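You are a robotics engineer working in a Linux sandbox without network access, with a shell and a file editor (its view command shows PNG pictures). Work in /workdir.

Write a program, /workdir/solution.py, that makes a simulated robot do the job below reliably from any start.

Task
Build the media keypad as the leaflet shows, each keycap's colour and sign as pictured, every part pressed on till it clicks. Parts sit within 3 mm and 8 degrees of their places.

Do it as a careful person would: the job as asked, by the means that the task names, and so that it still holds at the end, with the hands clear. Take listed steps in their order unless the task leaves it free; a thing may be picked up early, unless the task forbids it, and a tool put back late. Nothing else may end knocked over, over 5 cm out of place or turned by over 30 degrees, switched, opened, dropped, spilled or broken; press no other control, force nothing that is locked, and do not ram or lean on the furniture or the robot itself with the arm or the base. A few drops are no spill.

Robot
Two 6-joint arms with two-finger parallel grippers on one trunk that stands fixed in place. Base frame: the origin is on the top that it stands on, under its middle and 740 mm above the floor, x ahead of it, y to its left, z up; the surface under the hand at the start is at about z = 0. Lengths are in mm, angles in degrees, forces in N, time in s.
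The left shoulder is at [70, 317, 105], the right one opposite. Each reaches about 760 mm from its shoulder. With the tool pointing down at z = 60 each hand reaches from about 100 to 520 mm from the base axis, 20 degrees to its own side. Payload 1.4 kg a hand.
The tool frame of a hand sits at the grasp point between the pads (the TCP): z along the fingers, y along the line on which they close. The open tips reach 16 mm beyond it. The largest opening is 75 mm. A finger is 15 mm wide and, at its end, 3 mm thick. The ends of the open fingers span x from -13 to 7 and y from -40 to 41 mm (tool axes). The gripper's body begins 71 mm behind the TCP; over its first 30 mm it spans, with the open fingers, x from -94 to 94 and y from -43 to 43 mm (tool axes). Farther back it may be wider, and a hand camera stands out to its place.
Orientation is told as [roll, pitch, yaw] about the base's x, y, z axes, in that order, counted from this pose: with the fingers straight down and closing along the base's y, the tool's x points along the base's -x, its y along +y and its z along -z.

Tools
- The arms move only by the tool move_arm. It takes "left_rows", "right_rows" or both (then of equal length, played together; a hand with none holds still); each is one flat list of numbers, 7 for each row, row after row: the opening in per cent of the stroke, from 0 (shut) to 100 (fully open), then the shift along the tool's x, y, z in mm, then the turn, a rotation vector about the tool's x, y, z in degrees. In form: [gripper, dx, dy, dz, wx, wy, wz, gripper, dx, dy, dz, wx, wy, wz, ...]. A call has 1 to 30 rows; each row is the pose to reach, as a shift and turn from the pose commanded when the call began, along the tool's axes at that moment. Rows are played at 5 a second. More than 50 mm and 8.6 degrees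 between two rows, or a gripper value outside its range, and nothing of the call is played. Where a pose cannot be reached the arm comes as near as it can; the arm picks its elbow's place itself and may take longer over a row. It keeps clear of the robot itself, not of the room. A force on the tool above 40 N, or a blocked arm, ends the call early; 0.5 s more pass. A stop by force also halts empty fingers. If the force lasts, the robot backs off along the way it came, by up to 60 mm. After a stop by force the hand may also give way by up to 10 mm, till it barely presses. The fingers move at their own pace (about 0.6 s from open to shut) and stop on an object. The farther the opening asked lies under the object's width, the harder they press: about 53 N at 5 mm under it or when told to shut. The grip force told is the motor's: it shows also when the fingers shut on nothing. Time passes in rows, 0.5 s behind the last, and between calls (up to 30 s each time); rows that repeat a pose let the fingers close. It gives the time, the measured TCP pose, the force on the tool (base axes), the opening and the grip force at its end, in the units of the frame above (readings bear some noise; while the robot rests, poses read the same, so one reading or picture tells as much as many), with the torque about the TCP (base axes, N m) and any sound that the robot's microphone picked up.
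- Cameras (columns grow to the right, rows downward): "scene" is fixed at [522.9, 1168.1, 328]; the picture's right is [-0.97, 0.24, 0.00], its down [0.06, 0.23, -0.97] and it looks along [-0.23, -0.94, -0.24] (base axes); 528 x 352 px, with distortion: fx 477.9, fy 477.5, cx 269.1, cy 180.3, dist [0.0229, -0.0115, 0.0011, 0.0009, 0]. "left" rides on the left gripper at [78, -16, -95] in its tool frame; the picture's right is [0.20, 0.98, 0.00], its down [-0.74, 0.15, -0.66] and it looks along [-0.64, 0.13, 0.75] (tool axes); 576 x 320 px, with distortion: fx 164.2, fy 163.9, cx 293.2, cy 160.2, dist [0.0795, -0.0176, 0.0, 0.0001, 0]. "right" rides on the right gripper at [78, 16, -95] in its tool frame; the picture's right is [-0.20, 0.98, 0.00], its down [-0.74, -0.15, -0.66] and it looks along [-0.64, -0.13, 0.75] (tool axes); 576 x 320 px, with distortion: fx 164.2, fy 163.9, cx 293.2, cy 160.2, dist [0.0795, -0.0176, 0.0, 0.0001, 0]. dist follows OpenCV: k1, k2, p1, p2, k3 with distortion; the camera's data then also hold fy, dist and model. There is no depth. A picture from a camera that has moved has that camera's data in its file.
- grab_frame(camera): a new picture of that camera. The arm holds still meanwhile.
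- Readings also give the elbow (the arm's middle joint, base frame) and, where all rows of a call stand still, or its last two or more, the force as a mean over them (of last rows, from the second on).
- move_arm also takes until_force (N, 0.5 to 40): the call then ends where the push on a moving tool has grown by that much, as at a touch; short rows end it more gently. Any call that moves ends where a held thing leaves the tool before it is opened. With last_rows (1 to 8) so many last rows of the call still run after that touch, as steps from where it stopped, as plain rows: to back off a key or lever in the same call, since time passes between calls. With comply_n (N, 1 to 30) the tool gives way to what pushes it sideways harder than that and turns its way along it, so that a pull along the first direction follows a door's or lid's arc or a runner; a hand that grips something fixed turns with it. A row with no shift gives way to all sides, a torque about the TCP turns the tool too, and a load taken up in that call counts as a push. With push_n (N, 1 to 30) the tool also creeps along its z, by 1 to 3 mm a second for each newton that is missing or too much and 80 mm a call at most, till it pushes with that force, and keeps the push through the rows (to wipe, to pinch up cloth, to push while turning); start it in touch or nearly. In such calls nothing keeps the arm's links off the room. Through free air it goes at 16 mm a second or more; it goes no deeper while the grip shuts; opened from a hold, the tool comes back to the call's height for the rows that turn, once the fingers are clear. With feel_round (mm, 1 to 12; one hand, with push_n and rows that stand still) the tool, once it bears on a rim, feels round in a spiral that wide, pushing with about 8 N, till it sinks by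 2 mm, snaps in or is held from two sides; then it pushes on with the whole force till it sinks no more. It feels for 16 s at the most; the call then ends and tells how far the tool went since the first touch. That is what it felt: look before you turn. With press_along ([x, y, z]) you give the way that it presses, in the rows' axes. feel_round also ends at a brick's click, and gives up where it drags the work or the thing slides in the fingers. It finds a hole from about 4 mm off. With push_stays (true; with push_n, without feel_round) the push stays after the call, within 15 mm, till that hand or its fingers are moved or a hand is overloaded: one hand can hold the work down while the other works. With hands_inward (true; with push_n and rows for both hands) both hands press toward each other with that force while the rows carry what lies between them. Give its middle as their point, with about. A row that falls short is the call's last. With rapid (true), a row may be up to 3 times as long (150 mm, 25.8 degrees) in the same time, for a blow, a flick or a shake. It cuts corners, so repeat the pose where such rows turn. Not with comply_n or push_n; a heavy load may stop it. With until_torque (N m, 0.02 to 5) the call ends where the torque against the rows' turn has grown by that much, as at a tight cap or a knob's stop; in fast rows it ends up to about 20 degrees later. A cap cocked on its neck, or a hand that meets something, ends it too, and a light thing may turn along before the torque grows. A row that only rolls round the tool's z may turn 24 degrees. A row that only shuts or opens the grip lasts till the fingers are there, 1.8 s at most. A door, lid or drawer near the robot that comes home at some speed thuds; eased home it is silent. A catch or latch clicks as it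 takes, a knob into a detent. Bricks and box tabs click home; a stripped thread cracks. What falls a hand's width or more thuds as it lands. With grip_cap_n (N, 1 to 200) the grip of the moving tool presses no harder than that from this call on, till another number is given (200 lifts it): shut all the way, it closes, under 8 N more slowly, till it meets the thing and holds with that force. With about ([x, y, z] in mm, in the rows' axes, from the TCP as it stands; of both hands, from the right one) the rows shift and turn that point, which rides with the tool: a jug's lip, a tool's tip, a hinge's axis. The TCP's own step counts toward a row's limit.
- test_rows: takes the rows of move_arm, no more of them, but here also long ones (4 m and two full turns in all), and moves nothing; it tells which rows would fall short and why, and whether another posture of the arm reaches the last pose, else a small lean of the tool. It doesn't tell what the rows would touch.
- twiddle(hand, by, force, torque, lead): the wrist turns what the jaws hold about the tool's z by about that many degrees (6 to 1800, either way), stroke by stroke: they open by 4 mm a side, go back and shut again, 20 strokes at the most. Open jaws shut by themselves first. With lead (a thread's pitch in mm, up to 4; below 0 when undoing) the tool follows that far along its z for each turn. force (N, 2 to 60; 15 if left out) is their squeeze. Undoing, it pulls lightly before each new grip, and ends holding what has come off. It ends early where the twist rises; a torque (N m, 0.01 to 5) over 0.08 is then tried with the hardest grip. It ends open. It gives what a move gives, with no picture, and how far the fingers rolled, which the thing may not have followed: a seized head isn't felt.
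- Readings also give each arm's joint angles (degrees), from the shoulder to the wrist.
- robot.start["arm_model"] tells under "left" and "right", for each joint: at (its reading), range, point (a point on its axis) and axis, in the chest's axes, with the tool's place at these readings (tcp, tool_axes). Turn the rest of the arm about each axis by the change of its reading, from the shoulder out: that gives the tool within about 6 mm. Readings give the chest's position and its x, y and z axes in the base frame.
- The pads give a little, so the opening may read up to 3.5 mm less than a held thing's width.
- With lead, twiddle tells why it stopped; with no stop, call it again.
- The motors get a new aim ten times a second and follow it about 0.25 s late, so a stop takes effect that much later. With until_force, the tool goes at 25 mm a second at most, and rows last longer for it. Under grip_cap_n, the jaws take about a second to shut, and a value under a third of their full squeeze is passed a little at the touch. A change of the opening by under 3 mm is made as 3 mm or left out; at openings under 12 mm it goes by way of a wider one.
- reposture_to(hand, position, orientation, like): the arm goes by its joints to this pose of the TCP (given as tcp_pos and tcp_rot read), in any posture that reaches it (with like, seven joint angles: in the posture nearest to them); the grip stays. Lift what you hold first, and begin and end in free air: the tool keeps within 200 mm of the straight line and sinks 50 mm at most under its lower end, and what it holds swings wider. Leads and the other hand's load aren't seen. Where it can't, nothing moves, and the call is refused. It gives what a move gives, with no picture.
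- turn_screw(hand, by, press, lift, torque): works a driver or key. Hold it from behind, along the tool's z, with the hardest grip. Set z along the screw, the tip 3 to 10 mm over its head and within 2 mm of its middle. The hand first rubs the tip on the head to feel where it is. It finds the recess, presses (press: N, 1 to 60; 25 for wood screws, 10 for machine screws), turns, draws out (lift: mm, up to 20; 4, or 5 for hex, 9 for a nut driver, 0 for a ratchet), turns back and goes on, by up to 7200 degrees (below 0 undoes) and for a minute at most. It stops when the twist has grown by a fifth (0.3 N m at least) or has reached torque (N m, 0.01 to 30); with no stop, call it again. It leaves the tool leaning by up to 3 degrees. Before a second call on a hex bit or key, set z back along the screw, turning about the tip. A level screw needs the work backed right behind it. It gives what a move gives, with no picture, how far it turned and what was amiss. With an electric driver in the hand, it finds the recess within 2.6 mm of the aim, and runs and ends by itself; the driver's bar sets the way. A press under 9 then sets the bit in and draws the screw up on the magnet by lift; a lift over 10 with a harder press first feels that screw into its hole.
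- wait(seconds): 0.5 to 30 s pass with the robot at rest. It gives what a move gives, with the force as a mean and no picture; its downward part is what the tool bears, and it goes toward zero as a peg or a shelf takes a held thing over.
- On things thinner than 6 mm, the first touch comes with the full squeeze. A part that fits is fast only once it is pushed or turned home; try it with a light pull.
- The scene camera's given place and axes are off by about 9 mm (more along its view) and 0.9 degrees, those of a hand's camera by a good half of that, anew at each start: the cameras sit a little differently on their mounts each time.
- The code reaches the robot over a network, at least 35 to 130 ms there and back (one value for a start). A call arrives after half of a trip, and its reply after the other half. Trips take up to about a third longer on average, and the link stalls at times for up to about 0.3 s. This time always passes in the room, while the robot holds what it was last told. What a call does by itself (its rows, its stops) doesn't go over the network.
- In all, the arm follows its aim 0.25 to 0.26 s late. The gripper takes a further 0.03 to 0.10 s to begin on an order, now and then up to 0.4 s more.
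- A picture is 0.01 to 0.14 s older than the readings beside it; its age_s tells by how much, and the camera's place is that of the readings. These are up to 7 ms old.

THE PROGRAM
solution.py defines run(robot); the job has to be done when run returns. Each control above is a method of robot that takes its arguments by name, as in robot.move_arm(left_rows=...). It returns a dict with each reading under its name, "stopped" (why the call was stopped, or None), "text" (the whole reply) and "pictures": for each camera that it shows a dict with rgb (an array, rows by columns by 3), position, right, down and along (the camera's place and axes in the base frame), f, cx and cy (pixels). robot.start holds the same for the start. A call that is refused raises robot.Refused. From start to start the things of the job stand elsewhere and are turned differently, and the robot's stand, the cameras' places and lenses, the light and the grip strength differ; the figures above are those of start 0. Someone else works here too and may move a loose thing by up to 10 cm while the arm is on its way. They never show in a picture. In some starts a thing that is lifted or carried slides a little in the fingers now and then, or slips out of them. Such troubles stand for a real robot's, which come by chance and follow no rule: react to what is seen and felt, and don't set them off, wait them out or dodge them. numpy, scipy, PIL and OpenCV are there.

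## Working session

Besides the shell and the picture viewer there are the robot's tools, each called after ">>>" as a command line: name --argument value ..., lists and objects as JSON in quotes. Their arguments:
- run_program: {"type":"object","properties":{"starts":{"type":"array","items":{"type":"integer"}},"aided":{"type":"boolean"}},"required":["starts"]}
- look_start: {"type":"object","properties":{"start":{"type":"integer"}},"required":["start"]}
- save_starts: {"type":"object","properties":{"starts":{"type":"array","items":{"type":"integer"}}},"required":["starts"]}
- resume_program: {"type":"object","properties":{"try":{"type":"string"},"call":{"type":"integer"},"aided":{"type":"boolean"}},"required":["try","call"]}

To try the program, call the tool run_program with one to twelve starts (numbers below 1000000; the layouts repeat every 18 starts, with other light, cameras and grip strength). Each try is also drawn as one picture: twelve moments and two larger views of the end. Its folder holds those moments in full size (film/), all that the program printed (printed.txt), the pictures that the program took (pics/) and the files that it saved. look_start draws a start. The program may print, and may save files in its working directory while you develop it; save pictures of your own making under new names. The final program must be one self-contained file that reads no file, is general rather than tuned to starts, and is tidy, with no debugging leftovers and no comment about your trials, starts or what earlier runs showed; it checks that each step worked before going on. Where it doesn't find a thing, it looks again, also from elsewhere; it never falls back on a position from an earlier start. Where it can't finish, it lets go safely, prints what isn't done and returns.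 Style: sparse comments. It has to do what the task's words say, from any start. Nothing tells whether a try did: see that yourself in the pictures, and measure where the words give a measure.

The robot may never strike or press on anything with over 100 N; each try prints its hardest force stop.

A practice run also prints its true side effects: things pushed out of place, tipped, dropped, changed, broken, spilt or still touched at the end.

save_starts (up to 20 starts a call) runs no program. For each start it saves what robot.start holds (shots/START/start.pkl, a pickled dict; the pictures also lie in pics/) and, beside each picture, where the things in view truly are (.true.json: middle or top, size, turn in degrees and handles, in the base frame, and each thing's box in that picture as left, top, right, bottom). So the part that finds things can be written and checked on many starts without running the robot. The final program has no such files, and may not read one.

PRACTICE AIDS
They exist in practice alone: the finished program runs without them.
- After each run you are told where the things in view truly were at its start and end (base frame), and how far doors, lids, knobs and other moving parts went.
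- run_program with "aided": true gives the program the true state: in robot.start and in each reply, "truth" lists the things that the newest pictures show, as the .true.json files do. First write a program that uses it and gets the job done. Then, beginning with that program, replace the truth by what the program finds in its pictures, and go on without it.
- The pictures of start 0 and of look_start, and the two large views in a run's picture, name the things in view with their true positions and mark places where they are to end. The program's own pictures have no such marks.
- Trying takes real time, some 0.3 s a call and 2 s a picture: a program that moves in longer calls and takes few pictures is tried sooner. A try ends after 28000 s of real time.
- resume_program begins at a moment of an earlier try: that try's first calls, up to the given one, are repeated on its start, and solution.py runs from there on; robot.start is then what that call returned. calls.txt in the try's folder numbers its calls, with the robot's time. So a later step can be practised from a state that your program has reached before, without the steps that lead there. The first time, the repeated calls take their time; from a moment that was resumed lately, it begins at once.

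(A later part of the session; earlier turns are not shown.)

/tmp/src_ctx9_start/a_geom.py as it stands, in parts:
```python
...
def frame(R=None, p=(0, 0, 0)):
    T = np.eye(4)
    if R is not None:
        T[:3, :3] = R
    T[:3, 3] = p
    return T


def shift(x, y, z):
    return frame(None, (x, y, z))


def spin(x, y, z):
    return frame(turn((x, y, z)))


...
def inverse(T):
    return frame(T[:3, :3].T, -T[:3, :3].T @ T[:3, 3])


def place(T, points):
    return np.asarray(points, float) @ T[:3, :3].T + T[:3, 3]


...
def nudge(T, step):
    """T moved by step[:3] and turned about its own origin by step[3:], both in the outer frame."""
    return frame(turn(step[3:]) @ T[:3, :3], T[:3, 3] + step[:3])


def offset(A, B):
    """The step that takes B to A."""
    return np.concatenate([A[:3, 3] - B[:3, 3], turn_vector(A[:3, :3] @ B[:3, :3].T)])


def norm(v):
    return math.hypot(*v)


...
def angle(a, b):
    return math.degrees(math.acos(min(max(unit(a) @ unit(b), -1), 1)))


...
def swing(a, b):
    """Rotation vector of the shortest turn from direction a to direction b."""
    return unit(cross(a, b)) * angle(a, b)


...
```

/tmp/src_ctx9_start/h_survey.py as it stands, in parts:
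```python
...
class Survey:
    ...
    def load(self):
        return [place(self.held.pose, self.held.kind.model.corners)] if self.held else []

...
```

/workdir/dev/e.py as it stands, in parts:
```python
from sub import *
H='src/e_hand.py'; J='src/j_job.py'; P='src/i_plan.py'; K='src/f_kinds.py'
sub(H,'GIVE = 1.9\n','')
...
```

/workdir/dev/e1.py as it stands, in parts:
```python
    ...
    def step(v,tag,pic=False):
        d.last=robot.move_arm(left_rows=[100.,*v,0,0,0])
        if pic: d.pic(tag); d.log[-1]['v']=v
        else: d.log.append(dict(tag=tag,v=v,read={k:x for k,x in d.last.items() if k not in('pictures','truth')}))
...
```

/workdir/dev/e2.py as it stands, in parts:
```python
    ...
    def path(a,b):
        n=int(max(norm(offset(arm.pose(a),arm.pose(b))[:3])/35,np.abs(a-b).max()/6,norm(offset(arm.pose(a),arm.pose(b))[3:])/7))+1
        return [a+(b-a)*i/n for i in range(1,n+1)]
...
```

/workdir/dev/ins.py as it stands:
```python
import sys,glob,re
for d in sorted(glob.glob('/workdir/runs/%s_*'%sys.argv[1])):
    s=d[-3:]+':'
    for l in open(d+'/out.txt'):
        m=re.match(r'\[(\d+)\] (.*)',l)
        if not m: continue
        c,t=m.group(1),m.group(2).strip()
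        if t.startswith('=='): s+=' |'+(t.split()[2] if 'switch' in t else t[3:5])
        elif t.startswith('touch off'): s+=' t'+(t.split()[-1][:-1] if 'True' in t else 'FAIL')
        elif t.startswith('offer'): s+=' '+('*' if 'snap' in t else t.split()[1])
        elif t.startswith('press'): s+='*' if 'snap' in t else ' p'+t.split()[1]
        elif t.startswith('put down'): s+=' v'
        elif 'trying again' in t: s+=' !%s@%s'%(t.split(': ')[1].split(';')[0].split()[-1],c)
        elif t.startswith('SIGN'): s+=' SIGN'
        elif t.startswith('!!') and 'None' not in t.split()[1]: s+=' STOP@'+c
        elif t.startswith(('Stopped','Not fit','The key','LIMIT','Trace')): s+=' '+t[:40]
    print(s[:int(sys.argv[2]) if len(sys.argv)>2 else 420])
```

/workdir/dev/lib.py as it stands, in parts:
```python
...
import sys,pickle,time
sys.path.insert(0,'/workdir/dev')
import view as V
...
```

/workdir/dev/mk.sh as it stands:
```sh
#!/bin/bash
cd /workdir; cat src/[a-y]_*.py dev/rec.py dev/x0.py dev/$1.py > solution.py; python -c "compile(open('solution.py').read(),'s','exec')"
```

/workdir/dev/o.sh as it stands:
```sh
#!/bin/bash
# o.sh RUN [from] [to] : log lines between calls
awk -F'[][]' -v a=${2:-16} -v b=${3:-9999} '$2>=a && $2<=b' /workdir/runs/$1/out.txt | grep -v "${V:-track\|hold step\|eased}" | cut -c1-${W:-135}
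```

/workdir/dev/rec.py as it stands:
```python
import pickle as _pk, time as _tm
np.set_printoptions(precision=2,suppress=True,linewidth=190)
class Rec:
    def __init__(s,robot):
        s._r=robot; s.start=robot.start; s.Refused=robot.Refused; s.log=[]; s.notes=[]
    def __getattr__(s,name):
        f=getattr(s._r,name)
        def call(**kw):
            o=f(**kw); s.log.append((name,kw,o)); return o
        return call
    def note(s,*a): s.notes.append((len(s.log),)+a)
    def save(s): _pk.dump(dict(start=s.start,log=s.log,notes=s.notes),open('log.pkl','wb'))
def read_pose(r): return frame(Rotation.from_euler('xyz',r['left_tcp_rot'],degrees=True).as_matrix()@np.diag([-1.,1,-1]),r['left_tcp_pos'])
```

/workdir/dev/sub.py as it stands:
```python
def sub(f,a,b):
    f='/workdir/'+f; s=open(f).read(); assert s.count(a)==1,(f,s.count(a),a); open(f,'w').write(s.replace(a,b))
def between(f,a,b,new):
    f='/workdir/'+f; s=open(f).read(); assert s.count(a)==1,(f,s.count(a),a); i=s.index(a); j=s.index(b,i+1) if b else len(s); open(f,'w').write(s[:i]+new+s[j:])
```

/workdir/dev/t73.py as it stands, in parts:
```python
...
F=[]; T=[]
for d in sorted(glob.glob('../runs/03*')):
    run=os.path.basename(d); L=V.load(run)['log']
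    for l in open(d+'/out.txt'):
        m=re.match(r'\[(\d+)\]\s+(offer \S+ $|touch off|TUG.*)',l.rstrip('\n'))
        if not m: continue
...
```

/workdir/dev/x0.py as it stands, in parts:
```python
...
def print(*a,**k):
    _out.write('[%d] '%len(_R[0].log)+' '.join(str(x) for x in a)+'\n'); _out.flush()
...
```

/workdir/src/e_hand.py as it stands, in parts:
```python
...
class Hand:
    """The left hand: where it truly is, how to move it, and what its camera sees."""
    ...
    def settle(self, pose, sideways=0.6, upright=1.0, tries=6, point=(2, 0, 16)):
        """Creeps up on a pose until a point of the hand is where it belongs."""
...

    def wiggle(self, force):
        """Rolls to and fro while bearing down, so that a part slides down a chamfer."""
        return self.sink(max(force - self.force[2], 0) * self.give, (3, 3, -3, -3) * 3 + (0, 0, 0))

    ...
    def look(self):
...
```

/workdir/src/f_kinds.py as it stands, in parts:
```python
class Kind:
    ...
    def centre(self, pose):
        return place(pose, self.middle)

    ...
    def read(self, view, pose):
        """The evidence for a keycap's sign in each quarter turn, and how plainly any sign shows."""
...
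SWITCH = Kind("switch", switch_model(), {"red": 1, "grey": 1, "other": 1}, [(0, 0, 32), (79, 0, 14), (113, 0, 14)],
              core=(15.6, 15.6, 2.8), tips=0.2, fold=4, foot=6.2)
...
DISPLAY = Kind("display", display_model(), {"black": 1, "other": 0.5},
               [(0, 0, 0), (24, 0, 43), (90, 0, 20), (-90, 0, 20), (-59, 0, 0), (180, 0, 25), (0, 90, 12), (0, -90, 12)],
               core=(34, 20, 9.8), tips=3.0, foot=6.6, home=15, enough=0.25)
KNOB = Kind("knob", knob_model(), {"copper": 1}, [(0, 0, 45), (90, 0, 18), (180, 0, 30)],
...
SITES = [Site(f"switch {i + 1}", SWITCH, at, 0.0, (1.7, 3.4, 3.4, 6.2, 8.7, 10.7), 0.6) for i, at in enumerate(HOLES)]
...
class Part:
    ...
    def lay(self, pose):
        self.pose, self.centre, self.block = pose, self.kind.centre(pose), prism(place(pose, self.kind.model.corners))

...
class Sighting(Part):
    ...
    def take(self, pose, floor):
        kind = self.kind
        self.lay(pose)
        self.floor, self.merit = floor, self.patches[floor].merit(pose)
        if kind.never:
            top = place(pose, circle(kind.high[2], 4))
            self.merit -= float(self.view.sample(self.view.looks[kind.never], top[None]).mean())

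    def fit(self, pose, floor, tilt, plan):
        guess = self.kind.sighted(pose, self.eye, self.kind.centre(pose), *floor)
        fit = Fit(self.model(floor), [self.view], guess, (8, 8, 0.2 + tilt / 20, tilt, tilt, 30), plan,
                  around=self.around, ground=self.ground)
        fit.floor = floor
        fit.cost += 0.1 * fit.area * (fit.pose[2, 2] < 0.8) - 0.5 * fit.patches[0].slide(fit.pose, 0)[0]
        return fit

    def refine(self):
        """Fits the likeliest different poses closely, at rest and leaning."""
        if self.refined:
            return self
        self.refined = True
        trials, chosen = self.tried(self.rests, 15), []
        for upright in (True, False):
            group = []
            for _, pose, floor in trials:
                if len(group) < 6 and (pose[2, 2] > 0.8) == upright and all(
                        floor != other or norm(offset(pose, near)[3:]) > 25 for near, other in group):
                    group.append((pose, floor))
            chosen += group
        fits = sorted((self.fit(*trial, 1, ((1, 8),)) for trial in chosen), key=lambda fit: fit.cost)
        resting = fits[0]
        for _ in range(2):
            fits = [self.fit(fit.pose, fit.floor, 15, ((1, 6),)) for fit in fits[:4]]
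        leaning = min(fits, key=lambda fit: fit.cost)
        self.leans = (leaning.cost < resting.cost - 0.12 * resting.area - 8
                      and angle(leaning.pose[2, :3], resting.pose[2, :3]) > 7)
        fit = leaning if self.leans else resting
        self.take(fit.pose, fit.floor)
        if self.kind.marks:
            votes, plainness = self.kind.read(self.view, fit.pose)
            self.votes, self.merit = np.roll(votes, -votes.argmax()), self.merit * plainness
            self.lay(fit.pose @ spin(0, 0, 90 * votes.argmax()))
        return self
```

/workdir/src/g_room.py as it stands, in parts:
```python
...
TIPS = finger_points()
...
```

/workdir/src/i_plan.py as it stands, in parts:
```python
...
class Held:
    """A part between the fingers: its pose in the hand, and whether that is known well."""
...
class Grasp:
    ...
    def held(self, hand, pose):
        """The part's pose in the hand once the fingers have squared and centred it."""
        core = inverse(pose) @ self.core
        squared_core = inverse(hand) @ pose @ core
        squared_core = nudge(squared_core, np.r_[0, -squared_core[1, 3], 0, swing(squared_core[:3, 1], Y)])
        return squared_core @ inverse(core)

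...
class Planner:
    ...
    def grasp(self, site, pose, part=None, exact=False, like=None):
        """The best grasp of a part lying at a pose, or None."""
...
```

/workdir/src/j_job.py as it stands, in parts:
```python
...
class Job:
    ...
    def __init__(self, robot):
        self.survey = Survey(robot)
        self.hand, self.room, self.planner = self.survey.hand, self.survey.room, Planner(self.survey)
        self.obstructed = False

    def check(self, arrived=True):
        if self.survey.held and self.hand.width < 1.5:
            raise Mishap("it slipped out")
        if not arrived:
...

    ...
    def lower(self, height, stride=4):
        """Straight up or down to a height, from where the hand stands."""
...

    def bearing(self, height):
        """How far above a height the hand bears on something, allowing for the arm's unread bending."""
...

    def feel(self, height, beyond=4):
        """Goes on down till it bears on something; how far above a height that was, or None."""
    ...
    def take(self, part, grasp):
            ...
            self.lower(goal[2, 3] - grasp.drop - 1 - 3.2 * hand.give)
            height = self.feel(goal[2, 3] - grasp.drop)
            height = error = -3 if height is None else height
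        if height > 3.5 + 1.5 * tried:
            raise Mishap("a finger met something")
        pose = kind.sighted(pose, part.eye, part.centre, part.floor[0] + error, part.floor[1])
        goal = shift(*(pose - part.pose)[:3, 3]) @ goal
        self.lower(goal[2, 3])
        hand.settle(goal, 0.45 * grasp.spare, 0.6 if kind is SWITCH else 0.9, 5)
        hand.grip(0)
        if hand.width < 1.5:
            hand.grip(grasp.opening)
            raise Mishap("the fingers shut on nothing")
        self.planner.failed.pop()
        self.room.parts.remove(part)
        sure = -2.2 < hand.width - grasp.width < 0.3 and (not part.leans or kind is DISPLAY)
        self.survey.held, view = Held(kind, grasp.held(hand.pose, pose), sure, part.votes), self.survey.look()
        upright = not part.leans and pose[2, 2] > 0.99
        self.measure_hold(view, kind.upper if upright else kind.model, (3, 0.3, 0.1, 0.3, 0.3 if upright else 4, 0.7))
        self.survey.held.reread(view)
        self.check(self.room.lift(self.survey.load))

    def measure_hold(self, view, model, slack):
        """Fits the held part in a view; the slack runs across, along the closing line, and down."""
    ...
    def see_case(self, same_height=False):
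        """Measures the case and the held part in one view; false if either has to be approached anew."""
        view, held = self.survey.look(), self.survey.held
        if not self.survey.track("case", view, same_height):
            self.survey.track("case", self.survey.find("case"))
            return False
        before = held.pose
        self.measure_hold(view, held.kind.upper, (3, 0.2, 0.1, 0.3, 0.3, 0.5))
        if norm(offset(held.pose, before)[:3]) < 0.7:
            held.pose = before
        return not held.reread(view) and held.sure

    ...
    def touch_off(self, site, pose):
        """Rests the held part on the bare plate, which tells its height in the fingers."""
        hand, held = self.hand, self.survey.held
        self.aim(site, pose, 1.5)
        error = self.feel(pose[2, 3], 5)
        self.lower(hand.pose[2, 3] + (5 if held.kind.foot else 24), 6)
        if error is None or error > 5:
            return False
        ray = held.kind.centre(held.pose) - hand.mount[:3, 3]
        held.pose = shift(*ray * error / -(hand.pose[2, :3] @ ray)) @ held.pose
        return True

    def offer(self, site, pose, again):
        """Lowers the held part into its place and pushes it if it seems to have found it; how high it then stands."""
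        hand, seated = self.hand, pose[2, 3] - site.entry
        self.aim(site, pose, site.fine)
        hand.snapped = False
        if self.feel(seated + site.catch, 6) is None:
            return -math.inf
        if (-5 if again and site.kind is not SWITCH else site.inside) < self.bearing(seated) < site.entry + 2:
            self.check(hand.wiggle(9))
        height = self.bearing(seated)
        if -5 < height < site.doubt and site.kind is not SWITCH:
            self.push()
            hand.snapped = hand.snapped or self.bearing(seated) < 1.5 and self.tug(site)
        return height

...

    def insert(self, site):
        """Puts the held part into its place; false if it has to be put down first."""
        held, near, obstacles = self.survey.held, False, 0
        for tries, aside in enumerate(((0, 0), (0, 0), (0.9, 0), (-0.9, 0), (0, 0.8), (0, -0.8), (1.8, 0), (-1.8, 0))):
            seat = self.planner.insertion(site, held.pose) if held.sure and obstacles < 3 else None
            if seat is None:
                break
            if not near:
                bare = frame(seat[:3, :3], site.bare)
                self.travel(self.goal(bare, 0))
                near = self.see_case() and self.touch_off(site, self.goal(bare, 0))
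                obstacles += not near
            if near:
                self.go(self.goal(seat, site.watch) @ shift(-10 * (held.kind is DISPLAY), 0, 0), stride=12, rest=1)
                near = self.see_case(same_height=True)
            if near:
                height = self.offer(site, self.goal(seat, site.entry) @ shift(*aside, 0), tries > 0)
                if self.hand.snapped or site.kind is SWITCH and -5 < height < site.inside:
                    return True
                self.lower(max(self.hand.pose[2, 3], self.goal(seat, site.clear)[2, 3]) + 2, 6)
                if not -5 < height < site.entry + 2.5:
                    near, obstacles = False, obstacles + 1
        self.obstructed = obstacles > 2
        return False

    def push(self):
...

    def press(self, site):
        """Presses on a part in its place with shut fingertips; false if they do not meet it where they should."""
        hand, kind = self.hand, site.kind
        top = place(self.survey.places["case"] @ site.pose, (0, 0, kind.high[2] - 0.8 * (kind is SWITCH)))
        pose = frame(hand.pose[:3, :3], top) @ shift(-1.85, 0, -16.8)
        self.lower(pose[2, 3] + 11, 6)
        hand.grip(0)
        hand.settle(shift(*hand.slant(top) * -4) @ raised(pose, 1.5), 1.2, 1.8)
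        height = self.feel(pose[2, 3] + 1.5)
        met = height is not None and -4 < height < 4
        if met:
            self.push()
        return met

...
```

```bash
cd /workdir && cat dev/sub.py && cat > /tmp/e4.py <<'E'
import sys; sys.path.insert(0,'/workdir/dev')
from sub import *
J='src/j_job.py'; K='src/f_kinds.py'
sub(K,'(24, 0, 43)','(25, 0, 43)')
sub(K,'core=(34, 20, 9.8), tips=3.0','core=(34, 20, 9.8), tips=5.0')
sub(K,'        fit.floor = floor\n','        fit.floor, fit.up = floor, guess[2, :3]\n')
sub(K,'''        fit = leaning if self.leans else resting
        self.take(fit.pose, fit.floor)
        if self.kind.marks:
            votes, plainness = self.kind.read(self.view, fit.pose)
''','''        fit = leaning if self.leans else resting
        self.take(fit.pose, fit.floor)
        if not self.leans:
            level = nudge(fit.pose, np.r_[0, 0, 0, swing(fit.pose[:3, :3] @ fit.up, Z)])
            self.lay(shift(*self.centre - self.kind.centre(level)) @ level)
        if self.kind.marks:
            votes, plainness = self.kind.read(self.view, fit.pose)
''')
sub(K,'self.lay(fit.pose @ spin(0, 0, 90 * votes.argmax()))','self.lay(self.pose @ spin(0, 0, 90 * votes.argmax()))')
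sub(J,'        self.obstructed = False\n','        self.obstructed, self.drag = False, 0.0\n')
sub(J,'''        hand.settle(goal, 0.45 * grasp.spare, 0.6 if kind is SWITCH else 0.9, 5)
''','''        if not hand.settle(goal, 0.45 * grasp.spare, 0.6 if kind is SWITCH else 0.9, 4):
            hand.settle(goal, 0.7 * grasp.spare, 1.5, 5)
''')
sub(J,'''        sure = -2.2 < hand.width - grasp.width < 0.3 and (not part.leans or kind is DISPLAY)
        self.survey.held, view = Held(kind, grasp.held(hand.pose, pose), sure, part.votes), self.survey.look()
        upright = not part.leans and pose[2, 2] > 0.99
        self.measure_hold(view, kind.upper if upright else kind.model, (3, 0.3, 0.1, 0.3, 0.3 if upright else 4, 0.7))
''','''        inside = grasp.held(hand.pose, pose)
        sure = (-2.2 < hand.width - grasp.width < 0.3 and (not part.leans or kind is DISPLAY)
                and place(inverse(inside), TIPS)[:, 2].min() > -3.2)
        self.survey.held, view = Held(kind, inside, sure, part.votes), self.survey.look()
        upright = not part.leans and pose[2, 2] > 0.99
        pitch = 0.3 if upright else 4 if part.leans or grasp.skew > 3 else 0.7
        self.measure_hold(view, kind.upper if upright else kind.model, (3, 0.3, 0.1, 0.3, pitch, 0.7))
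''')
sub(J,'''        if norm(offset(held.pose, before)[:3]) < 0.7:
''','''        step = offset(held.pose, before)
        if norm(step[:3]) < 0.7 and abs(step[5]) < 0.6:
''')
sub(J,'''        self.lower(hand.pose[2, 3] + (5 if held.kind.foot else 24), 6)
''','''        self.lower(hand.pose[2, 3] + (5 if held.kind.foot else 24), 6)
        self.drag = min(hand.force[2], -0.9)
''')
between(J,'''            self.check(hand.wiggle(9))
''','''    def insert(self, site):''','''            self.check(hand.wiggle(9, 5 if again else 3))
        height = self.bearing(seated)
        if -5 < height < site.doubt and site.kind is not SWITCH:
            self.push()
        return height

    def tug(self):
        """Lifts the held part a little; if the case's weight hangs on it, it is worked in further instead."""
        hand, height = self.hand, self.hand.pose[2, 3]
        self.lower(height + 9)
        fast = hand.force[2] < self.drag - 1.3
        if fast:
            self.lower(height)
            self.feel(height)
            self.check(hand.wiggle(14, 3))
            self.push()
        return fast

''')
sub(J,'''                if self.hand.snapped or site.kind is SWITCH and -5 < height < site.inside:
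''','''                if self.hand.snapped or site.kind is SWITCH and -5 < height < site.inside or self.tug():
''')
sub(J,'''        top = place(self.survey.places["case"] @ site.pose, (0, 0, kind.high[2] - 0.8 * (kind is SWITCH)))
        pose = frame(hand.pose[:3, :3], top) @ shift(-1.85, 0, -16.8)
''','''        top = (0, 4 * (kind is DISPLAY), kind.high[2] - 0.8 * (kind is SWITCH))
        top = place(self.survey.places["case"] @ site.pose, top)
        lowest_edge = 0 if kind is SWITCH else -5 * np.clip(8 * hand.pose[2, 0], -1, 1)
        pose = frame(hand.pose[:3, :3], top) @ shift(-1.85 - lowest_edge, 0, -16.8)
''')
H='src/e_hand.py'
sub(H,'def wiggle(self, force):','def wiggle(self, force, roll):')
sub(H,'(3, 3, -3, -3) * 3','(roll, roll, -roll, -roll) * 3')
E
python /tmp/e4.py && sed -n '/def offer/,/def insert/p' src/j_job.py
```

```text
def sub(f,a,b):
    f='/workdir/'+f; s=open(f).read(); assert s.count(a)==1,(f,s.count(a),a); open(f,'w').write(s.replace(a,b))
def between(f,a,b,new):
    f='/workdir/'+f; s=open(f).read(); assert s.count(a)==1,(f,s.count(a),a); i=s.index(a); j=s.index(b,i+1) if b else len(s); open(f,'w').write(s[:i]+new+s[j:])
    def offer(self, site, pose, again):
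        """Lowers the held part into its place and pushes it if it seems to have found it; how high it then stands."""
        hand, seated = self.hand, pose[2, 3] - site.entry
        self.aim(site, pose, site.fine)
        hand.snapped = False
        if self.feel(seated + site.catch, 6) is None:
            return -math.inf
        if (-5 if again and site.kind is not SWITCH else site.inside) < self.bearing(seated) < site.entry + 2:
            self.check(hand.wiggle(9, 5 if again else 3))
        height = self.bearing(seated)
        if -5 < height < site.doubt and site.kind is not SWITCH:
            self.push()
        return height

    def tug(self):
        """Lifts the held part a little; if the case's weight hangs on it, it is worked in further instead."""
        hand, height = self.hand, self.hand.pose[2, 3]
        self.lower(height + 9)
        fast = hand.force[2] < self.drag - 1.3
        if fast:
            self.lower(height)
            self.feel(height)
            self.check(hand.wiggle(14, 3))
            self.push()
        return fast

    def insert(self, site):
```

```bash
cd /workdir/dev && cat > t75.py <<'E'
from lib import *
import glob,re
R=[]
for d in sorted(glob.glob('../runs/03*')):
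    run=os.path.basename(d); txt=open(d+'/out.txt').read().split('\n')
    D=V.load(run); st=[(n[0],n[2]) for n in D['notes'] if n[1]=='state']
    for l in txt:
        if '== blue' in l: break
        if not l.startswith('['): continue
        c=int(l[1:l.index(']')])
        if 'touch off' in l:
            s=[x for k,x in st if k<=c][-1]; H=s['held'][1]; R.append([place(inverse(H),TIPS)[:,2].min(),angle(H[:3,2],-Z),[]])
        if 'offer' in l and R: R[-1][2].append(float(l.split()[2]))
R=[r for r in R if r[2]]
for lo,hi in ((-9,-4),(-4,-3.2),(-3.2,-2.6),(-2.6,-2),(-2,-1.4),(-1.4,-.7),(-.7,5)):
    S=[r for r in R if lo<=r[0]<hi]
    print(lo,hi,len(S),'first ok',sum(r[2][0]<3.4 for r in S),'best',[min(r[2]) for r in S][:14])
E
python t75.py
```

```text
-9 -4 3 first ok 0 best [5.1, 4.6, 5.2]
-4 -3.2 0 first ok 0 best []
-3.2 -2.6 2 first ok 2 best [2.6, 1.9]
-2.6 -2 7 first ok 6 best [1.8, 1.8, 1.8, 1.3, 1.7, 1.7, 0.8]
-2 -1.4 11 first ok 11 best [2.0, 1.7, 0.9, 2.3, 1.5, 1.2, 0.9, 1.0, 1.0, 2.1, 2.5]
-1.4 -0.7 42 first ok 39 best [0.7, 0.0, 1.3, 0.7, 1.5, 0.9, 0.9, 0.9, 2.6, 1.4, 1.1, 0.5, 0.7, 1.3]
-0.7 5 70 first ok 67 best [0.6, 0.9, 0.7, 0.9, 1.1, 0.8, 0.2, 1.1, 0.5, 1.3, 0.5, 1.6, 1.0, 1.0]
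```

```bash
cd /workdir && cat dev/f3.py; cat > dev/f5.py <<'E'
SITES[:]=[SITES[i] for i in (0,1,6,7,12,13)]
_note=Hand.note
def note(s,reply,aim):
    _note(s,reply,aim); s.snapped=False
Hand.note=note
def work(job): job.work()
E
dev/mk.sh f5; cat src/h_survey.py
```

```text
OFF={'switch 1':(3,0),'switch 2':(0,3),'blue keycap':(3.5,0),'green keycap':(-2,3),'display':(1,2.5),'knob':(2,2)}
def insert(self,site):
    held, hand, places = self.survey.held, self.hand, self.survey.places
    def goal(height,o=(0,0)): return places["case"] @ shift(*o,height) @ seat @ inverse(held.pose)
    seat = self.planner.insertion(site, held.pose) if held.sure else None
    if seat is None: return False
    self.travel(goal(0)); self.see_case()
    self.go(goal(site.clear + 2), rest=1); view=self.see_case(); self.follow_hold(view)
    o=OFF[site.name]
    for height in sorted({site.clear, site.entry + 1.8}, reverse=True):
        self.go(goal(height,o)); hand.settle(goal(height,o), 0.45, 1.0, 7)
    hand.snapped=False
    self.go(goal(site.entry-4,o), stride=4, rest=1, touching=True)
    t=hand.reply['time']
    hand.stay(5,push_n=16,feel_round=5); print('TEXT',hand.reply['time']-t,[l for l in hand.reply['text'].split('\n') if not l.startswith(('left_','right_','chest','time'))])
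    self.follow_hold(self.survey.look()); self.survey.track('case',self.survey.views[-1])
    self.fasten(site); return True
Job.insert=insert
def work(job):
    SITES[:]=[SITES[i] for i in (0,1,6,7,12,13)]; job.work()


class Stuck(Exception):
    """A step could not be done."""


class Survey:
    """Finds the things on the table, and gauges the arm on the case and the holder."""

    HEIGHTS = {"case": CASE_HEIGHT, "holder": HOLDER_HEIGHT}
    ENOUGH = {"case": 0.5, "holder": 0.6, "tray": 0.68, "leaflet": 0.45}

    def __init__(self, robot):
        self.robot, self.hand = robot, Hand(robot)
        self.room = Room(self.hand)
        self.scene = View(robot.start["pictures"]["scene"])
        self.views, self.places, self.seated, self.mistaken = [], {}, [], []
        self.held, self.dropped = None, False
        self.probes = {"case": case_probes(), "holder": holder_probes(), "tray": tray_probes(),
                       "leaflet": leaflet_probes()}
        self.grid = np.dstack(np.meshgrid(np.arange(0.0, 800, 5), np.arange(0.0, 800, 5), [0], indexing="ij"))
        self.green = np.zeros(self.grid.shape[:2], np.float32)

    @property
    def load(self):
        return [place(self.held.pose, self.held.kind.model.corners)] if self.held else []

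    def look(self):
        view = self.hand.look()
        self.views = self.views[-11:] + [view]
        near = np.linalg.norm(self.grid - view.pose[:3, 3], axis=2) < 420
        self.green = np.maximum(self.green, near * view.sample(view.looks["table"] * view.valid, self.grid))
        return view

    def look_at(self, point, distance, yaw=0, pitch=10, beyond=20):
        pose = self.room.lookout(np.asarray(point, float), distance, yaw, pitch, beyond, self.load)
        if pose is not None:
            self.room.travel(pose, self.load)
        return self.look()

    def sweep(self, yaw=0):
        """Views of all the table within reach."""
        for reach, headings in ((220, (60, 15, -30, -70)), (400, (-15, 15, 45)), (560, (40, 15))):
            for towards in headings:
                yield self.look_at(self.room.arm.root + turn(Z * (towards + yaw / 5)) @ X * reach, 100, yaw)

    def seek(self, name, views, near=None, radius=130):
        """The likeliest place of a large thing, with its score."""
        centre, radius = (self.room.arm.root, 700) if near is None else (near[:3, 3], radius)
        yaws = np.arange(0, 360 if name in ("case", "leaflet") else 180, 4)
        if name in self.hand.gauge.marks:
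            yaws = heading(self.places[name][:3, 0]) + np.arange(-44, 45, 4)
        elif name == "leaflet" and near is not None:
            yaws = heading(near[:3, 0]) + np.arange(-8, 9, 4)
        _, rough = next(search(views, self.probes[name], centre, radius, 5.0, yaws))
        return self.adjust(name, views, rough, 12)

    def adjust(self, name, views, pose, radius):
        yaws = heading(pose[:3, 0]) + np.arange(-5, 5.1)
        return next(search(views, self.probes[name], pose[:3, 3], radius, 1.5, yaws))

    def set(self, name, pose, margin=14):
        self.places[name] = pose = level(pose, self.HEIGHTS.get(name, 0)) if name != "case" else pose
        foot = level(pose, 0)
        if name == "leaflet":
            self.room.tall[name] = Block(foot @ leaflet_face(), (-200 - margin, 0, -120), (200 + margin, 297, 0), margin)
            self.room.low[name] = [Block(foot, (-210, -96, 0), (210, 96, 3))]
        elif name == "tray":
            self.room.low[name] = [Block(foot, (-115, -65, 0), (115, 65, TRAY_FLOOR))]
            self.room.low[name] += [Block(foot, (x - w, y - d, 0), (x + w, y + d, 9)) for x, y, w, d in (
                (113, 0, 3, 65), (-113, 0, 3, 65), (0, 63, 115, 3), (0, -63, 115, 3))]
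        elif name == "holder":
            self.room.low[name] = [Block(foot, (-102, -50, 0), (102, 50, HOLDER_HEIGHT))]
        else:
            self.room.low[name] = [Block(foot, (-64, -44, 0), (64, 44, CASE_HEIGHT)),
                                   Block(foot @ shift(*SHAFT, 0), (-3, -3, 0), (3, 3, 28.5))]
            self.room.low[name] += [prism(place(pose @ site.pose, site.kind.model.corners)) for site in self.seated]

    def seat(self, site):
        """Notes that a part is home."""
        self.seated.append(site)
        self.probes["case"] = case_probes(min(len(self.seated), 6))
        self.set("case", self.places["case"])
        self.room.parts = [part for part in self.room.parts if self.room.floor(part.centre) < CASE_HEIGHT]

    def guesses(self, name):
        if name in self.places:
            yield self.places[name]
        scene = View(self.robot.grab_frame(camera="scene")["pictures"]["scene"], self.scene.lens)
        for views in itertools.chain([[scene], [self.hand.locate(view) for view in self.views]], zip(self.sweep())):
            score, pose = self.seek(name, views) if views else (0, None)
            if score > 0.7 * self.ENOUGH[name]:
                yield pose

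    def find(self, name):
        """Sees a large thing from the hand: where it was last seen, else anywhere."""
        for pose in self.guesses(name):
            for _ in range(3):
                view = self.look_at(pose[:3, 3], *((70, 0, 10, 20) if name == "case" else (100, 0, 15, 0)))
                score, found = self.seek(name, [view], pose)
                if score < 0.7 * self.ENOUGH[name]:
                    break
                if score > self.ENOUGH[name] and norm(offset(found, pose)[:2]) < 50:
                    self.set(name, level(found, self.HEIGHTS.get(name, 0)))
                    return view
                pose = found
        raise Stuck(f"the {name} is not to be seen")

    def fit(self, name, view, pose, slack, plan=((2, 10), (1, 10)), prior=None):
        """The case's or the holder's pose near a guess, with what lies on them left out."""
        view = copy.copy(view)
        if self.held:
            view.hide(self.held.kind.model.pieces, view.hand @ self.held.pose, 2)
        if name == "holder":
            other = cv2.morphologyEx(np.uint8(view.looks["other"] > 0.5), cv2.MORPH_OPEN, np.ones((5, 5), np.uint8))
            view.valid = view.valid * (1 - cv2.dilate(other, np.ones((7, 7), np.uint8)))
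        model = holder_model() if name == "holder" else case_model(sum((site.pieces for site in self.seated), []))
        prior = level(pose, self.HEIGHTS[name]) if prior is None else prior
        return Fit(model, [view], pose if pose[2, 3] else prior, slack, plan, prior, place(prior, model.corners))

    def sights(self, name, view):
        """The poses that a view allows for the case or the holder."""
        score, rough = self.adjust(name, [view], self.places[name], 40)
        if score < 0.8 * self.ENOUGH[name]:
            return []
        starts = [rough, self.places[name]] + [rough @ shift(aside, 0, 0) for aside in (7, -7) if name == "holder"]
        fits = []
        for flip in (0, 180) if name == "holder" else (0,):
            flat = [self.fit(name, view, start @ spin(0, 0, flip), (8, 8, 0.5, 0.04, 0.04, 3), ((2, 10),))
                    for start in starts]
            flat.sort(key=lambda fit: fit.cost / fit.area)
            fits += [self.fit(name, view, fit.pose, (8, 3), ((1, 14),)) for fit in flat[:2]]
        return [Sight(name, self.HEIGHTS[name], view, fit) for fit in fits]

    def calibrate(self, name, needed, shots):
        """Lets the gauge learn from views of the case or the holder, till enough of them agree."""
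        before, views = self.hand.gauge, []
        for shot in (None, *shots):
            view = self.look_at(self.places[name][:3, 3], *shot) if shot else self.find(name)
            views.append(self.sights(name, view))
            self.hand.gauge, count = before.agreed(views)
            for known in self.hand.gauge.marks:
                self.set(known, self.hand.gauge.mark(known))
            if not shot:
                self.see_leaflet(28)
            if count >= needed:
                return

    def track(self, name, view, same_height=False):
        """Follows a large thing in a view; false if it is not where it was."""
        before = self.places[name]
        score, rough = self.adjust(name, [view], before, 9)
        if score < 0.8 * self.ENOUGH[name]:
            return False
        slack = (4, 4, 0.4, 0.15, 0.15, 2) if name == "case" else (3, 3, 0.1, 0.05, 0.05, 1)
        starts = before, nudge(before, offset(rough, before) * (1, 1, 0, 0, 0, 1))
        fits = [self.fit(name, view, start, (4, 4, 0.01, 0.005, 0.005, 2), prior=start) if same_height
                else self.fit(name, view, start, slack) for start in starts]
        self.set(name, min(fits, key=lambda fit: fit.cost / fit.area).pose)
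        return True

    def see_leaflet(self, margin):
        """Measures the leaflet in the hand's views; a few of them may not show its ends."""
        before = self.places.get("leaflet")
        score, pose = self.seek("leaflet", [self.hand.locate(view) for view in self.views], before, 60)
        if score > self.ENOUGH["leaflet"]:
            along = 0 if before is None or len(self.views) > 7 else place(inverse(pose), before[:3, 3])[0]
            self.set("leaflet", pose @ shift(along, 0, 0), margin)

    def begin(self):
        for name in self.probes:
            score, pose = self.seek(name, [self.scene])
            if score > 0.8 * self.ENOUGH[name]:
                self.set(name, level(pose, self.HEIGHTS.get(name, 0)), 50)
        self.calibrate("case", 4, ((60, 70, 0, 35), (60, -70, 10, 35), (45, 0, -10, 30), (80, 35, 20, 20), (50, -35, 0, 30)))
        self.calibrate("holder", 3, ((70, -60, 25, 20), (70, 60, 25, 20), (90, 0, 20, -20), (80, -30, 30, 0)))
        self.find("tray")
        self.see_leaflet(14)
        for view in self.views[-4:]:
            self.notice(self.hand.locate(view), KINDS)

    def cleared(self, view):
        """The view without the case; after a drop, only without what belongs on it."""
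        view, case = copy.copy(view), self.places["case"]
        taken = [site.pieces for site in self.seated if not self.dropped or site.at != SITES[len(self.seated)].at]
        view.hide(sum(taken, []), case, 1)
        body = [Piece([oblong(-CASE_HEIGHT, 128, 88), oblong(0, 128, 88)], "mask")]
        if self.dropped:
            holes = view.outline([Piece([oblong(0, 16, at=at)], "hole") for at in HOLES] + [Piece([oblong(0, 14, 6, SLOT)], "hole")], case)
            view.discount(view.outline(body, case), holes)
            view.discount(view.outline([Piece([oblong(0, 230, 130), oblong(9, 230, 130)], "mask")], self.places["tray"]), 0)
        else:
            view.hide(body, case)
        return view

    def plausible(self, view, spot, kind):
        eye = view.pose[:3, 3]
        return (norm(spot - eye) < 300 and norm((spot - self.room.arm.root)[:2]) > 95
                and view.shows(spot + (circle(0, 1.6 * kind.radius) + circle(0, 5))) > (0.6 if self.dropped else 0.8)
                and gap(self.room.tall.values(), np.linspace(eye, spot, 12)[3:]) > 0
                and all(part.kind is not kind or norm((spot - part.centre)[:2]) > 16 for part in self.mistaken))

    def notice(self, view, kinds, centre=None, radius=170):
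        """Renews the list of loose parts from a view."""
        centre = view.beneath(view.lens.centre - (0, 40), 9) if centre is None else centre
        view, eye, found = self.cleared(view), view.pose[:3, 3], []
        for kind in kinds:
            hits = itertools.takewhile(lambda hit: hit[0] > 0.25, search([view], kind.probes, centre, radius, 2.5, [0]))
            spots = (pose[:3, 3] + 9 * Z for _, pose in hits)
            for spot in itertools.islice((spot for spot in spots if self.plausible(view, spot, kind)), 10):
                floors = self.room.floors(kind, eye, spot)
                found.append(Sighting(kind, self.room.unhidden(view, spot), spot, floors, self.dropped))
        found = sorted((part for part in found if part.merit > part.kind.enough), key=lambda part: -part.merit)
        old = [part for part in self.room.parts if not (
            part.kind in kinds and np.abs(part.centre - centre)[:2].max() < radius - 8
            and norm(part.centre - eye) < 210 and self.plausible(view, part.centre, part.kind))]
        self.room.parts = []
        for part in found + old:
            if all(norm((part.centre - other.centre)[:2]) > (part.kind.radius + other.kind.radius) / 2
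                   for other in self.room.parts):
                self.room.parts.append(part)
        return [part for part in found if part in self.room.parts]
```

>>> run_program --starts '[183,158,184]' --aided true

```text
start 183: the program ran to its end; ended at 738 s after 399 calls; force stops 0; side effects: none; picture: runs/033_start183/film.png
truly, at the start (base frame, mm): keypad case middle [367.0, 286.0, 14.0], turned 161.0 degrees; key switch middle [589.0, 421.0, 8.0], turned 160.0 degrees; key switch middle [645.0, 431.0, 8.0], turned 26.0 degrees; key switch middle [604.0, 486.0, 8.0], turned 38.0 degrees; key switch middle [411.0, 482.0, 8.0], turned 132.0 degrees; key switch middle [458.0, 525.0, 8.0], turned 112.0 degrees; key switch middle [462.0, 468.0, 14.0], turned -135.0 degrees; blue keycap middle [126.0, 191.0, 9.0], turned -130.0 degrees; green keycap middle [193.0, 198.0, 9.0], turned -130.0 degrees; purple keycap middle [95.0, 154.0, 9.0], turned -130.0 degrees; yellow keycap middle [132.0, 124.0, 9.0], turned -130.0 degrees; red keycap middle [156.0, 228.0, 9.0], turned -130.0 degrees; white keycap middle [163.0, 161.0, 9.0], turned -130.0 degrees; display module middle [533.0, 529.0, 14.0], turned 32.0 degrees; copper knob middle [82.0, 100.0, 12.0], turned -130.0 degrees; switch holder middle [495.0, 467.0, 6.0], turned -135.0 degrees
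truly, at the end (base frame, mm): keypad case middle [367.0, 285.0, 14.0], turned 161.0 degrees; key switch middle [589.0, 421.0, 8.0], turned 160.0 degrees; key switch middle [645.0, 431.0, 8.0], turned 26.0 degrees; key switch middle [604.0, 486.0, 8.0], turned 38.0 degrees; key switch middle [400.0, 253.0, 19.0], turned -19.0 degrees; key switch middle [458.0, 525.0, 8.0], turned 112.0 degrees; key switch middle [382.0, 259.0, 19.0], turned -110.0 degrees; blue keycap middle [400.0, 253.0, 28.0], turned 160.0 degrees; green keycap middle [382.0, 259.0, 28.0], turned 160.0 degrees; purple keycap middle [95.0, 155.0, 9.0], turned -130.0 degrees; yellow keycap middle [131.0, 124.0, 9.0], turned -130.0 degrees; red keycap middle [156.0, 229.0, 9.0], turned -130.0 degrees; white keycap middle [162.0, 161.0, 9.0], turned -130.0 degrees; display module middle [533.0, 529.0, 14.0], turned 32.0 degrees; copper knob middle [81.0, 101.0, 12.0], turned -130.0 degrees; keypad leaflet middle [488.0, 116.0, 133.0], turned -136.0 degrees

start 158: the program ran to its end; ended at 758 s after 419 calls; force stops 0; side effects: none; picture: runs/033_start158/film.png
truly, at the start (base frame, mm): keypad case middle [341.0, 358.0, 14.0], turned -37.0 degrees; key switch middle [644.0, 429.0, 8.0], turned 112.0 degrees; key switch middle [605.0, 461.0, 8.0], turned 2.0 degrees; key switch middle [532.0, 470.0, 14.0], turned -135.0 degrees; key switch middle [461.0, 518.0, 8.0], turned 39.0 degrees; key switch middle [498.0, 561.0, 8.0], turned -95.0 degrees; key switch middle [511.0, 388.0, 8.0], turned 44.0 degrees; blue keycap middle [172.0, 225.0, 9.0], turned -132.0 degrees; green keycap middle [240.0, 228.0, 9.0], turned -132.0 degrees; purple keycap middle [140.0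, 189.0, 9.0], turned -132.0 degrees; yellow keycap middle [176.0, 157.0, 9.0], turned -132.0 degrees; red keycap middle [205.0, 260.0, 9.0], turned -132.0 degrees; white keycap middle [208.0, 192.0, 9.0], turned -132.0 degrees; display module middle [568.0, 634.0, 6.0], turned 131.0 degrees; copper knob middle [124.0, 136.0, 12.0], turned -132.0 degrees; keycap tray middle [174.0, 191.0, 5.0], turned -132.0 degrees
truly, at the end (base frame, mm): keypad case middle [338.0, 358.0, 14.0], turned -36.0 degrees; key switch middle [644.0, 429.0, 8.0], turned 112.0 degrees; key switch middle [605.0, 461.0, 8.0], turned 2.0 degrees; key switch middle [532.0, 469.0, 14.0], turned -135.0 degrees; key switch middle [314.0, 398.0, 19.0], turned -126.0 degrees; key switch middle [498.0, 561.0, 8.0], turned -95.0 degrees; key switch middle [330.0, 387.0, 19.0], turned 54.0 degrees; blue keycap middle [314.0, 398.0, 28.0], turned -35.0 degrees; green keycap middle [330.0, 387.0, 28.0], turned -36.0 degrees; purple keycap middle [140.0, 189.0, 9.0], turned -132.0 degrees; yellow keycap middle [175.0, 157.0, 9.0], turned -132.0 degrees; red keycap middle [204.0, 260.0, 9.0], turned -132.0 degrees; white keycap middle [208.0, 192.0, 9.0], turned -132.0 degrees; display module middle [568.0, 634.0, 6.0], turned 131.0 degrees; copper knob middle [124.0, 136.0, 12.0], turned -132.0 degrees; keypad leaflet middle [505.0, 91.0, 133.0], turned -120.0 degrees

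start 184: the program ran to its end; ended at 1289 s after 816 calls; force stops 0; side effects: none; picture: runs/033_start184/film.png
truly, at the start (base frame, mm): keypad case middle [433.0, 318.0, 14.0], turned -57.0 degrees; key switch middle [658.0, 478.0, 8.0], turned -139.0 degrees; key switch middle [640.0, 510.0, 8.0], turned -58.0 degrees; key switch middle [609.0, 444.0, 8.0], turned -111.0 degrees; key switch middle [564.0, 588.0, 14.0], turned -134.0 degrees; key switch middle [482.0, 390.0, 8.0], turned 12.0 degrees; key switch middle [548.0, 425.0, 8.0], turned -75.0 degrees; blue keycap middle [211.0, 234.0, 9.0], turned -129.0 degrees; green keycap middle [278.0, 241.0, 9.0], turned -129.0 degrees; purple keycap middle [181.0, 197.0, 9.0], turned -129.0 degrees; yellow keycap middle [218.0, 166.0, 9.0], turned -129.0 degrees; red keycap middle [241.0, 271.0, 9.0], turned -129.0 degrees; white keycap middle [248.0, 203.0, 9.0], turned -129.0 degrees; display module middle [429.0, 501.0, 10.0], turned -72.0 degrees; copper knob middle [167.0, 143.0, 12.0], turned -129.0 degrees; keycap tray middle [214.0, 200.0, 5.0], turned -129.0 degrees
truly, at the end (base frame, mm): keypad case middle [427.0, 326.0, 14.0], turned -53.0 degrees; key switch middle [658.0, 478.0, 8.0], turned -139.0 degrees; key switch middle [640.0, 510.0, 8.0], turned -58.0 degrees; key switch middle [564.0, 588.0, 14.0], turned -134.0 degrees; key switch middle [417.0, 371.0, 19.0], turned -143.0 degrees; key switch middle [323.0, 391.0, 8.0], turned -71.0 degrees; blue keycap middle [417.0, 371.0, 28.0], turned -53.0 degrees; green keycap middle [428.0, 356.0, 28.0], turned -52.0 degrees; purple keycap middle [181.0, 196.0, 9.0], turned -129.0 degrees; yellow keycap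 middle [218.0, 166.0, 9.0], turned -129.0 degrees; red keycap middle [241.0, 271.0, 9.0], turned -129.0 degrees; white keycap middle [248.0, 203.0, 9.0], turned -129.0 degrees; display module middle [466.0, 308.0, 19.0], turned -52.0 degrees; copper knob middle [434.0, 284.0, 25.0], turned -175.0 degrees; keypad leaflet middle [552.0, 135.0, 133.0], turned -137.0 degrees; keycap tray middle [214.0, 200.0, 5.0], turned -129.0 degrees
```

```bash
cd /workdir && python dev/ins.py 033 900; V="eased\|sink\|hold step\|track\|settled" W=150 dev/o.sh 033_start183 16 420 | awk 'NR>6' | head -120
```

```text
158: |1 t-1.5 6.3 1.0 pTrue !heard@74 pTrue |2 t-1.4 1.2 pTrue !heard@130 pTrue |bl v t-0.3 1.1 pTrue !heard@221 pFalse pFalse pTrue |gr t-0.2 1.0 pTrue !heard@317 !was@327 !was@358 Stopped: no green keycap is to be seen. Not fitted: green keycap, display, knob
183: |1 t0.2 0.5 pTrue !heard@61 pTrue |2 t0.2 0.7 pTrue !heard@119 pTrue |bl v t0.0 0.4 pTrue !heard@205 pTrue |gr v t0.0 0.0 pTrue !heard@296 !was@306 !was@338 Stopped: no green keycap is to be seen. Not fitted: green keycap, display, knob
184: |1 t-0.1 0.7 pTrue !heard@61 pTrue |2 v t-1.7 0.7 pTrue !heard@151 v tFAIL t4.5 6.3 6.2 10.3 t0.2 10.3 v pTrue |bl t-1.6 1.6 pTrue !heard@367 pTrue |gr t-0.8 1.2 pTrue !heard@446 pTrue |di v v t0.0 4.7 !there@563 !was@607 !was@613 t-0.6 4.5 pTrue !heard@683 pTrue |kn t-1.0 0.1 pTrue !heard@786 pFalse pTrue The keypad is built.
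[43]   touch off True [-0.2 0.0 0.2]
[49]   offer 0.5 
[57]   feel 0.7 F4
[58]    !! None snap F [-0.1 0.1 13.1] w 0.0
[58]      push 20 tip [-0.9 -0.1 -1.6] F13
[59]      push 30 tip [-0.8 -0.0 -3.3] F24
[61]   press True 
[61] switch 1: no click was heard; trying again
[66]   examine [393.4 266.1 18.8] y73 t0 m0.63 fl(16.8, True) lean0 moved 1.5 key sw[401 254 19] y-19 t0;
[66]   stands in place
[72]   feel -0.4 F5
[73]      push 20 tip [-0.9 -0.1 -1.9] F15
[74]      push 30 tip [-0.2 -1.0 -4.2] F25
[76]   press True 
[77] == switch 2 t 146 cpu 29
[81]   examine [452.7 480.5 13.9] y47 t0 m0.74 fl(12.0, True) lean0 moved 0.8 key sw[462 468 14] y-135 t0;
[81]   grasp c2.3 p0 sk0 o25 cov13 drop 0.5 r432
[85]   feel 1.0 F7
[101]   touch off True [-0.1 0.0 0.2]
[107]   offer 0.7 
[114]   feel 0.4 F3
[115]    !! None snap F [1.3 0.1 13.1] w 0.0
[115]      push 20 tip [-2.1 0.3 -2.4] F13
[116]      push 30 tip [-0.0 0.5 -4.8] F24
[119]   press True 
[119] switch 2: no click was heard; trying again
[123]   examine None key sw[383 260 19] y-109 t0;
[126]   examine [374.8 270.8 18.8] y71 t0 m0.74 fl(16.8, True) lean0 moved 0.8 key sw[383 260 19] y-109 t0;
[126]   stands in place
[131]   feel -0.2 F3
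[132]      push 20 tip [0.8 0.1 -1.2] F14
[133]      push 30 tip [0.8 0.5 -3.0] F25
[135]   press True 
[136] == blue keycap t 236 cpu 44
[141]   examine [117.6 200.2 9.0] y-127 t0 m0.76 fl(4.0, False) lean0 moved 3.0 blue k[126 191 9] y-130 t0;
[142]   grasp c7.8 p-34 sk0 o27 cov26 drop 0.5 r120
[145]   feel 2.1 F4
[149]   put down at [320 450] tilt hand 27 part 6
[152]   feel 1.8 F4
[158]   examine [319.6 449.2 5.0] y-120 t0 m0.87 fl(0, False) lean0 moved 0.8 blue k[330 439 5] y-122 t0;
[158]   grasp c0.7 p7 sk0 o27 cov22 drop 0.5 r300
[163]   feel 1.6 F8
[176]   touch off True [-0.0 0.0 0.0]
[182]    !! None snap F [-0.2 0.2 13.4] w 17.0
[182]      push 20 part [0.2 -0.2 -3.0] t2 F13
[183]      push 30 part [0.4 0.1 -4.4] t1 F24
[185]   offer 0.4 
[190]      wiggled part [0.6 0.3 -3.3] t5 F12
[191]      push 20 part [0.7 0.3 -4.3] t5 F18
[192]      push 30 part [2.8 1.1 -6.9] t5 F25
[194]   TUG True
[201]   feel -2.9 F4
[202]      push 20 tip [-1.5 -0.1 -3.3] F14
[203]      push 30 tip [-0.8 0.1 -5.1] F24
[205]   press True 
[205] blue keycap: no click was heard; trying again
[209]   examine None key sw[400 253 19] y-19 t0; key sw[382 259 19] y-110 t0; blue k[400 253 28] y160 t0;
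[212]   examine None key sw[400 253 19] y-19 t0; key sw[382 259 19] y-110 t0; blue k[400 253 28] y160 t0;
[214]   examine [393.8 265.0 22.5] y163 t0 m0.30 fl(16.8, False) lean0 moved 6.9 key sw[400 253 19] y-19 t0; key sw[382 259 19] y-110 t0; blue k[400 2
[214]   stands in place
[220]   feel -2.3 F4
[221]      push 20 tip [-2.5 -3.3 -2.7] F15
[222]      push 30 tip [-2.4 -3.0 -4.1] F25
[224]   press True 
[225] == green keycap t 374 cpu 62
[229]   examine [184.1 206.7 9.1] y-127 t0 m0.50 fl(4.0, False) lean0 moved 1.3 green [193 198 9] y-130 t0;
[230]   grasp c0.6 p-7 sk0 o27 cov30 drop 0.5 r155
[233]   feel 1.0 F8
[237]   put down at [320 450] tilt hand 7 part 0
[240]   feel 1.5 F8
[247]   examine [321.6 451.5 5.1] y-149 t0 m0.77 fl(0, False) lean0 moved 2.3 green [333 441 5] y-152 t0;
[247]   grasp c0.6 p-7 sk0 o27 cov30 drop 0.5 r304
[251]   feel 1.8 F5
[261]   touch off True [-0.0 0.0 0.0]
[268]    !! None snap F [2.6 -0.5 13.2] w 17.0
[268]      push 20 part [-1.6 0.1 -3.2] t2 F13
[269]      push 30 part [0.7 0.2 -5.7] t2 F24
[273]   offer 0.0 
[278]      wiggled part [-0.2 0.6 -2.7] t5 F11
[279]      push 20 part [-1.2 0.4 -4.0] t5 F17
[280]      push 30 part [0.6 1.3 -6.4] t5 F24
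[283]   TUG True
[290]   feel -1.9 F4
[291]      push 20 tip [3.9 -1.0 -1.9] F13
[292]      push 30 tip [5.7 -0.9 -4.4] F24
[296]   press True 
[296] green keycap: no click was heard; trying again
[301]   examine None key sw[382 259 19] y-110 t0; green [382 259 28] y160 t0;
[304]   examine None key sw[382 259 19] y-110 t0; green [382 259 28] y160 t0;
[306]   examine None key sw[382 259 19] y-110 t0; green [382 259 28] y160 t0;
[306] green keycap: it is not where it was; trying again
[336]   examine None key sw[382 259 19] y-110 t0; green [382 259 28] y160 t0;
[338]   examine None key sw[382 259 19] y-110 t0; green [382 259 28] y160 t0;
[338] green keycap: it is not where it was; trying again
[398] Stopped: no green keycap is to be seen.
[399] Not fitted: green keycap, display, knob
```

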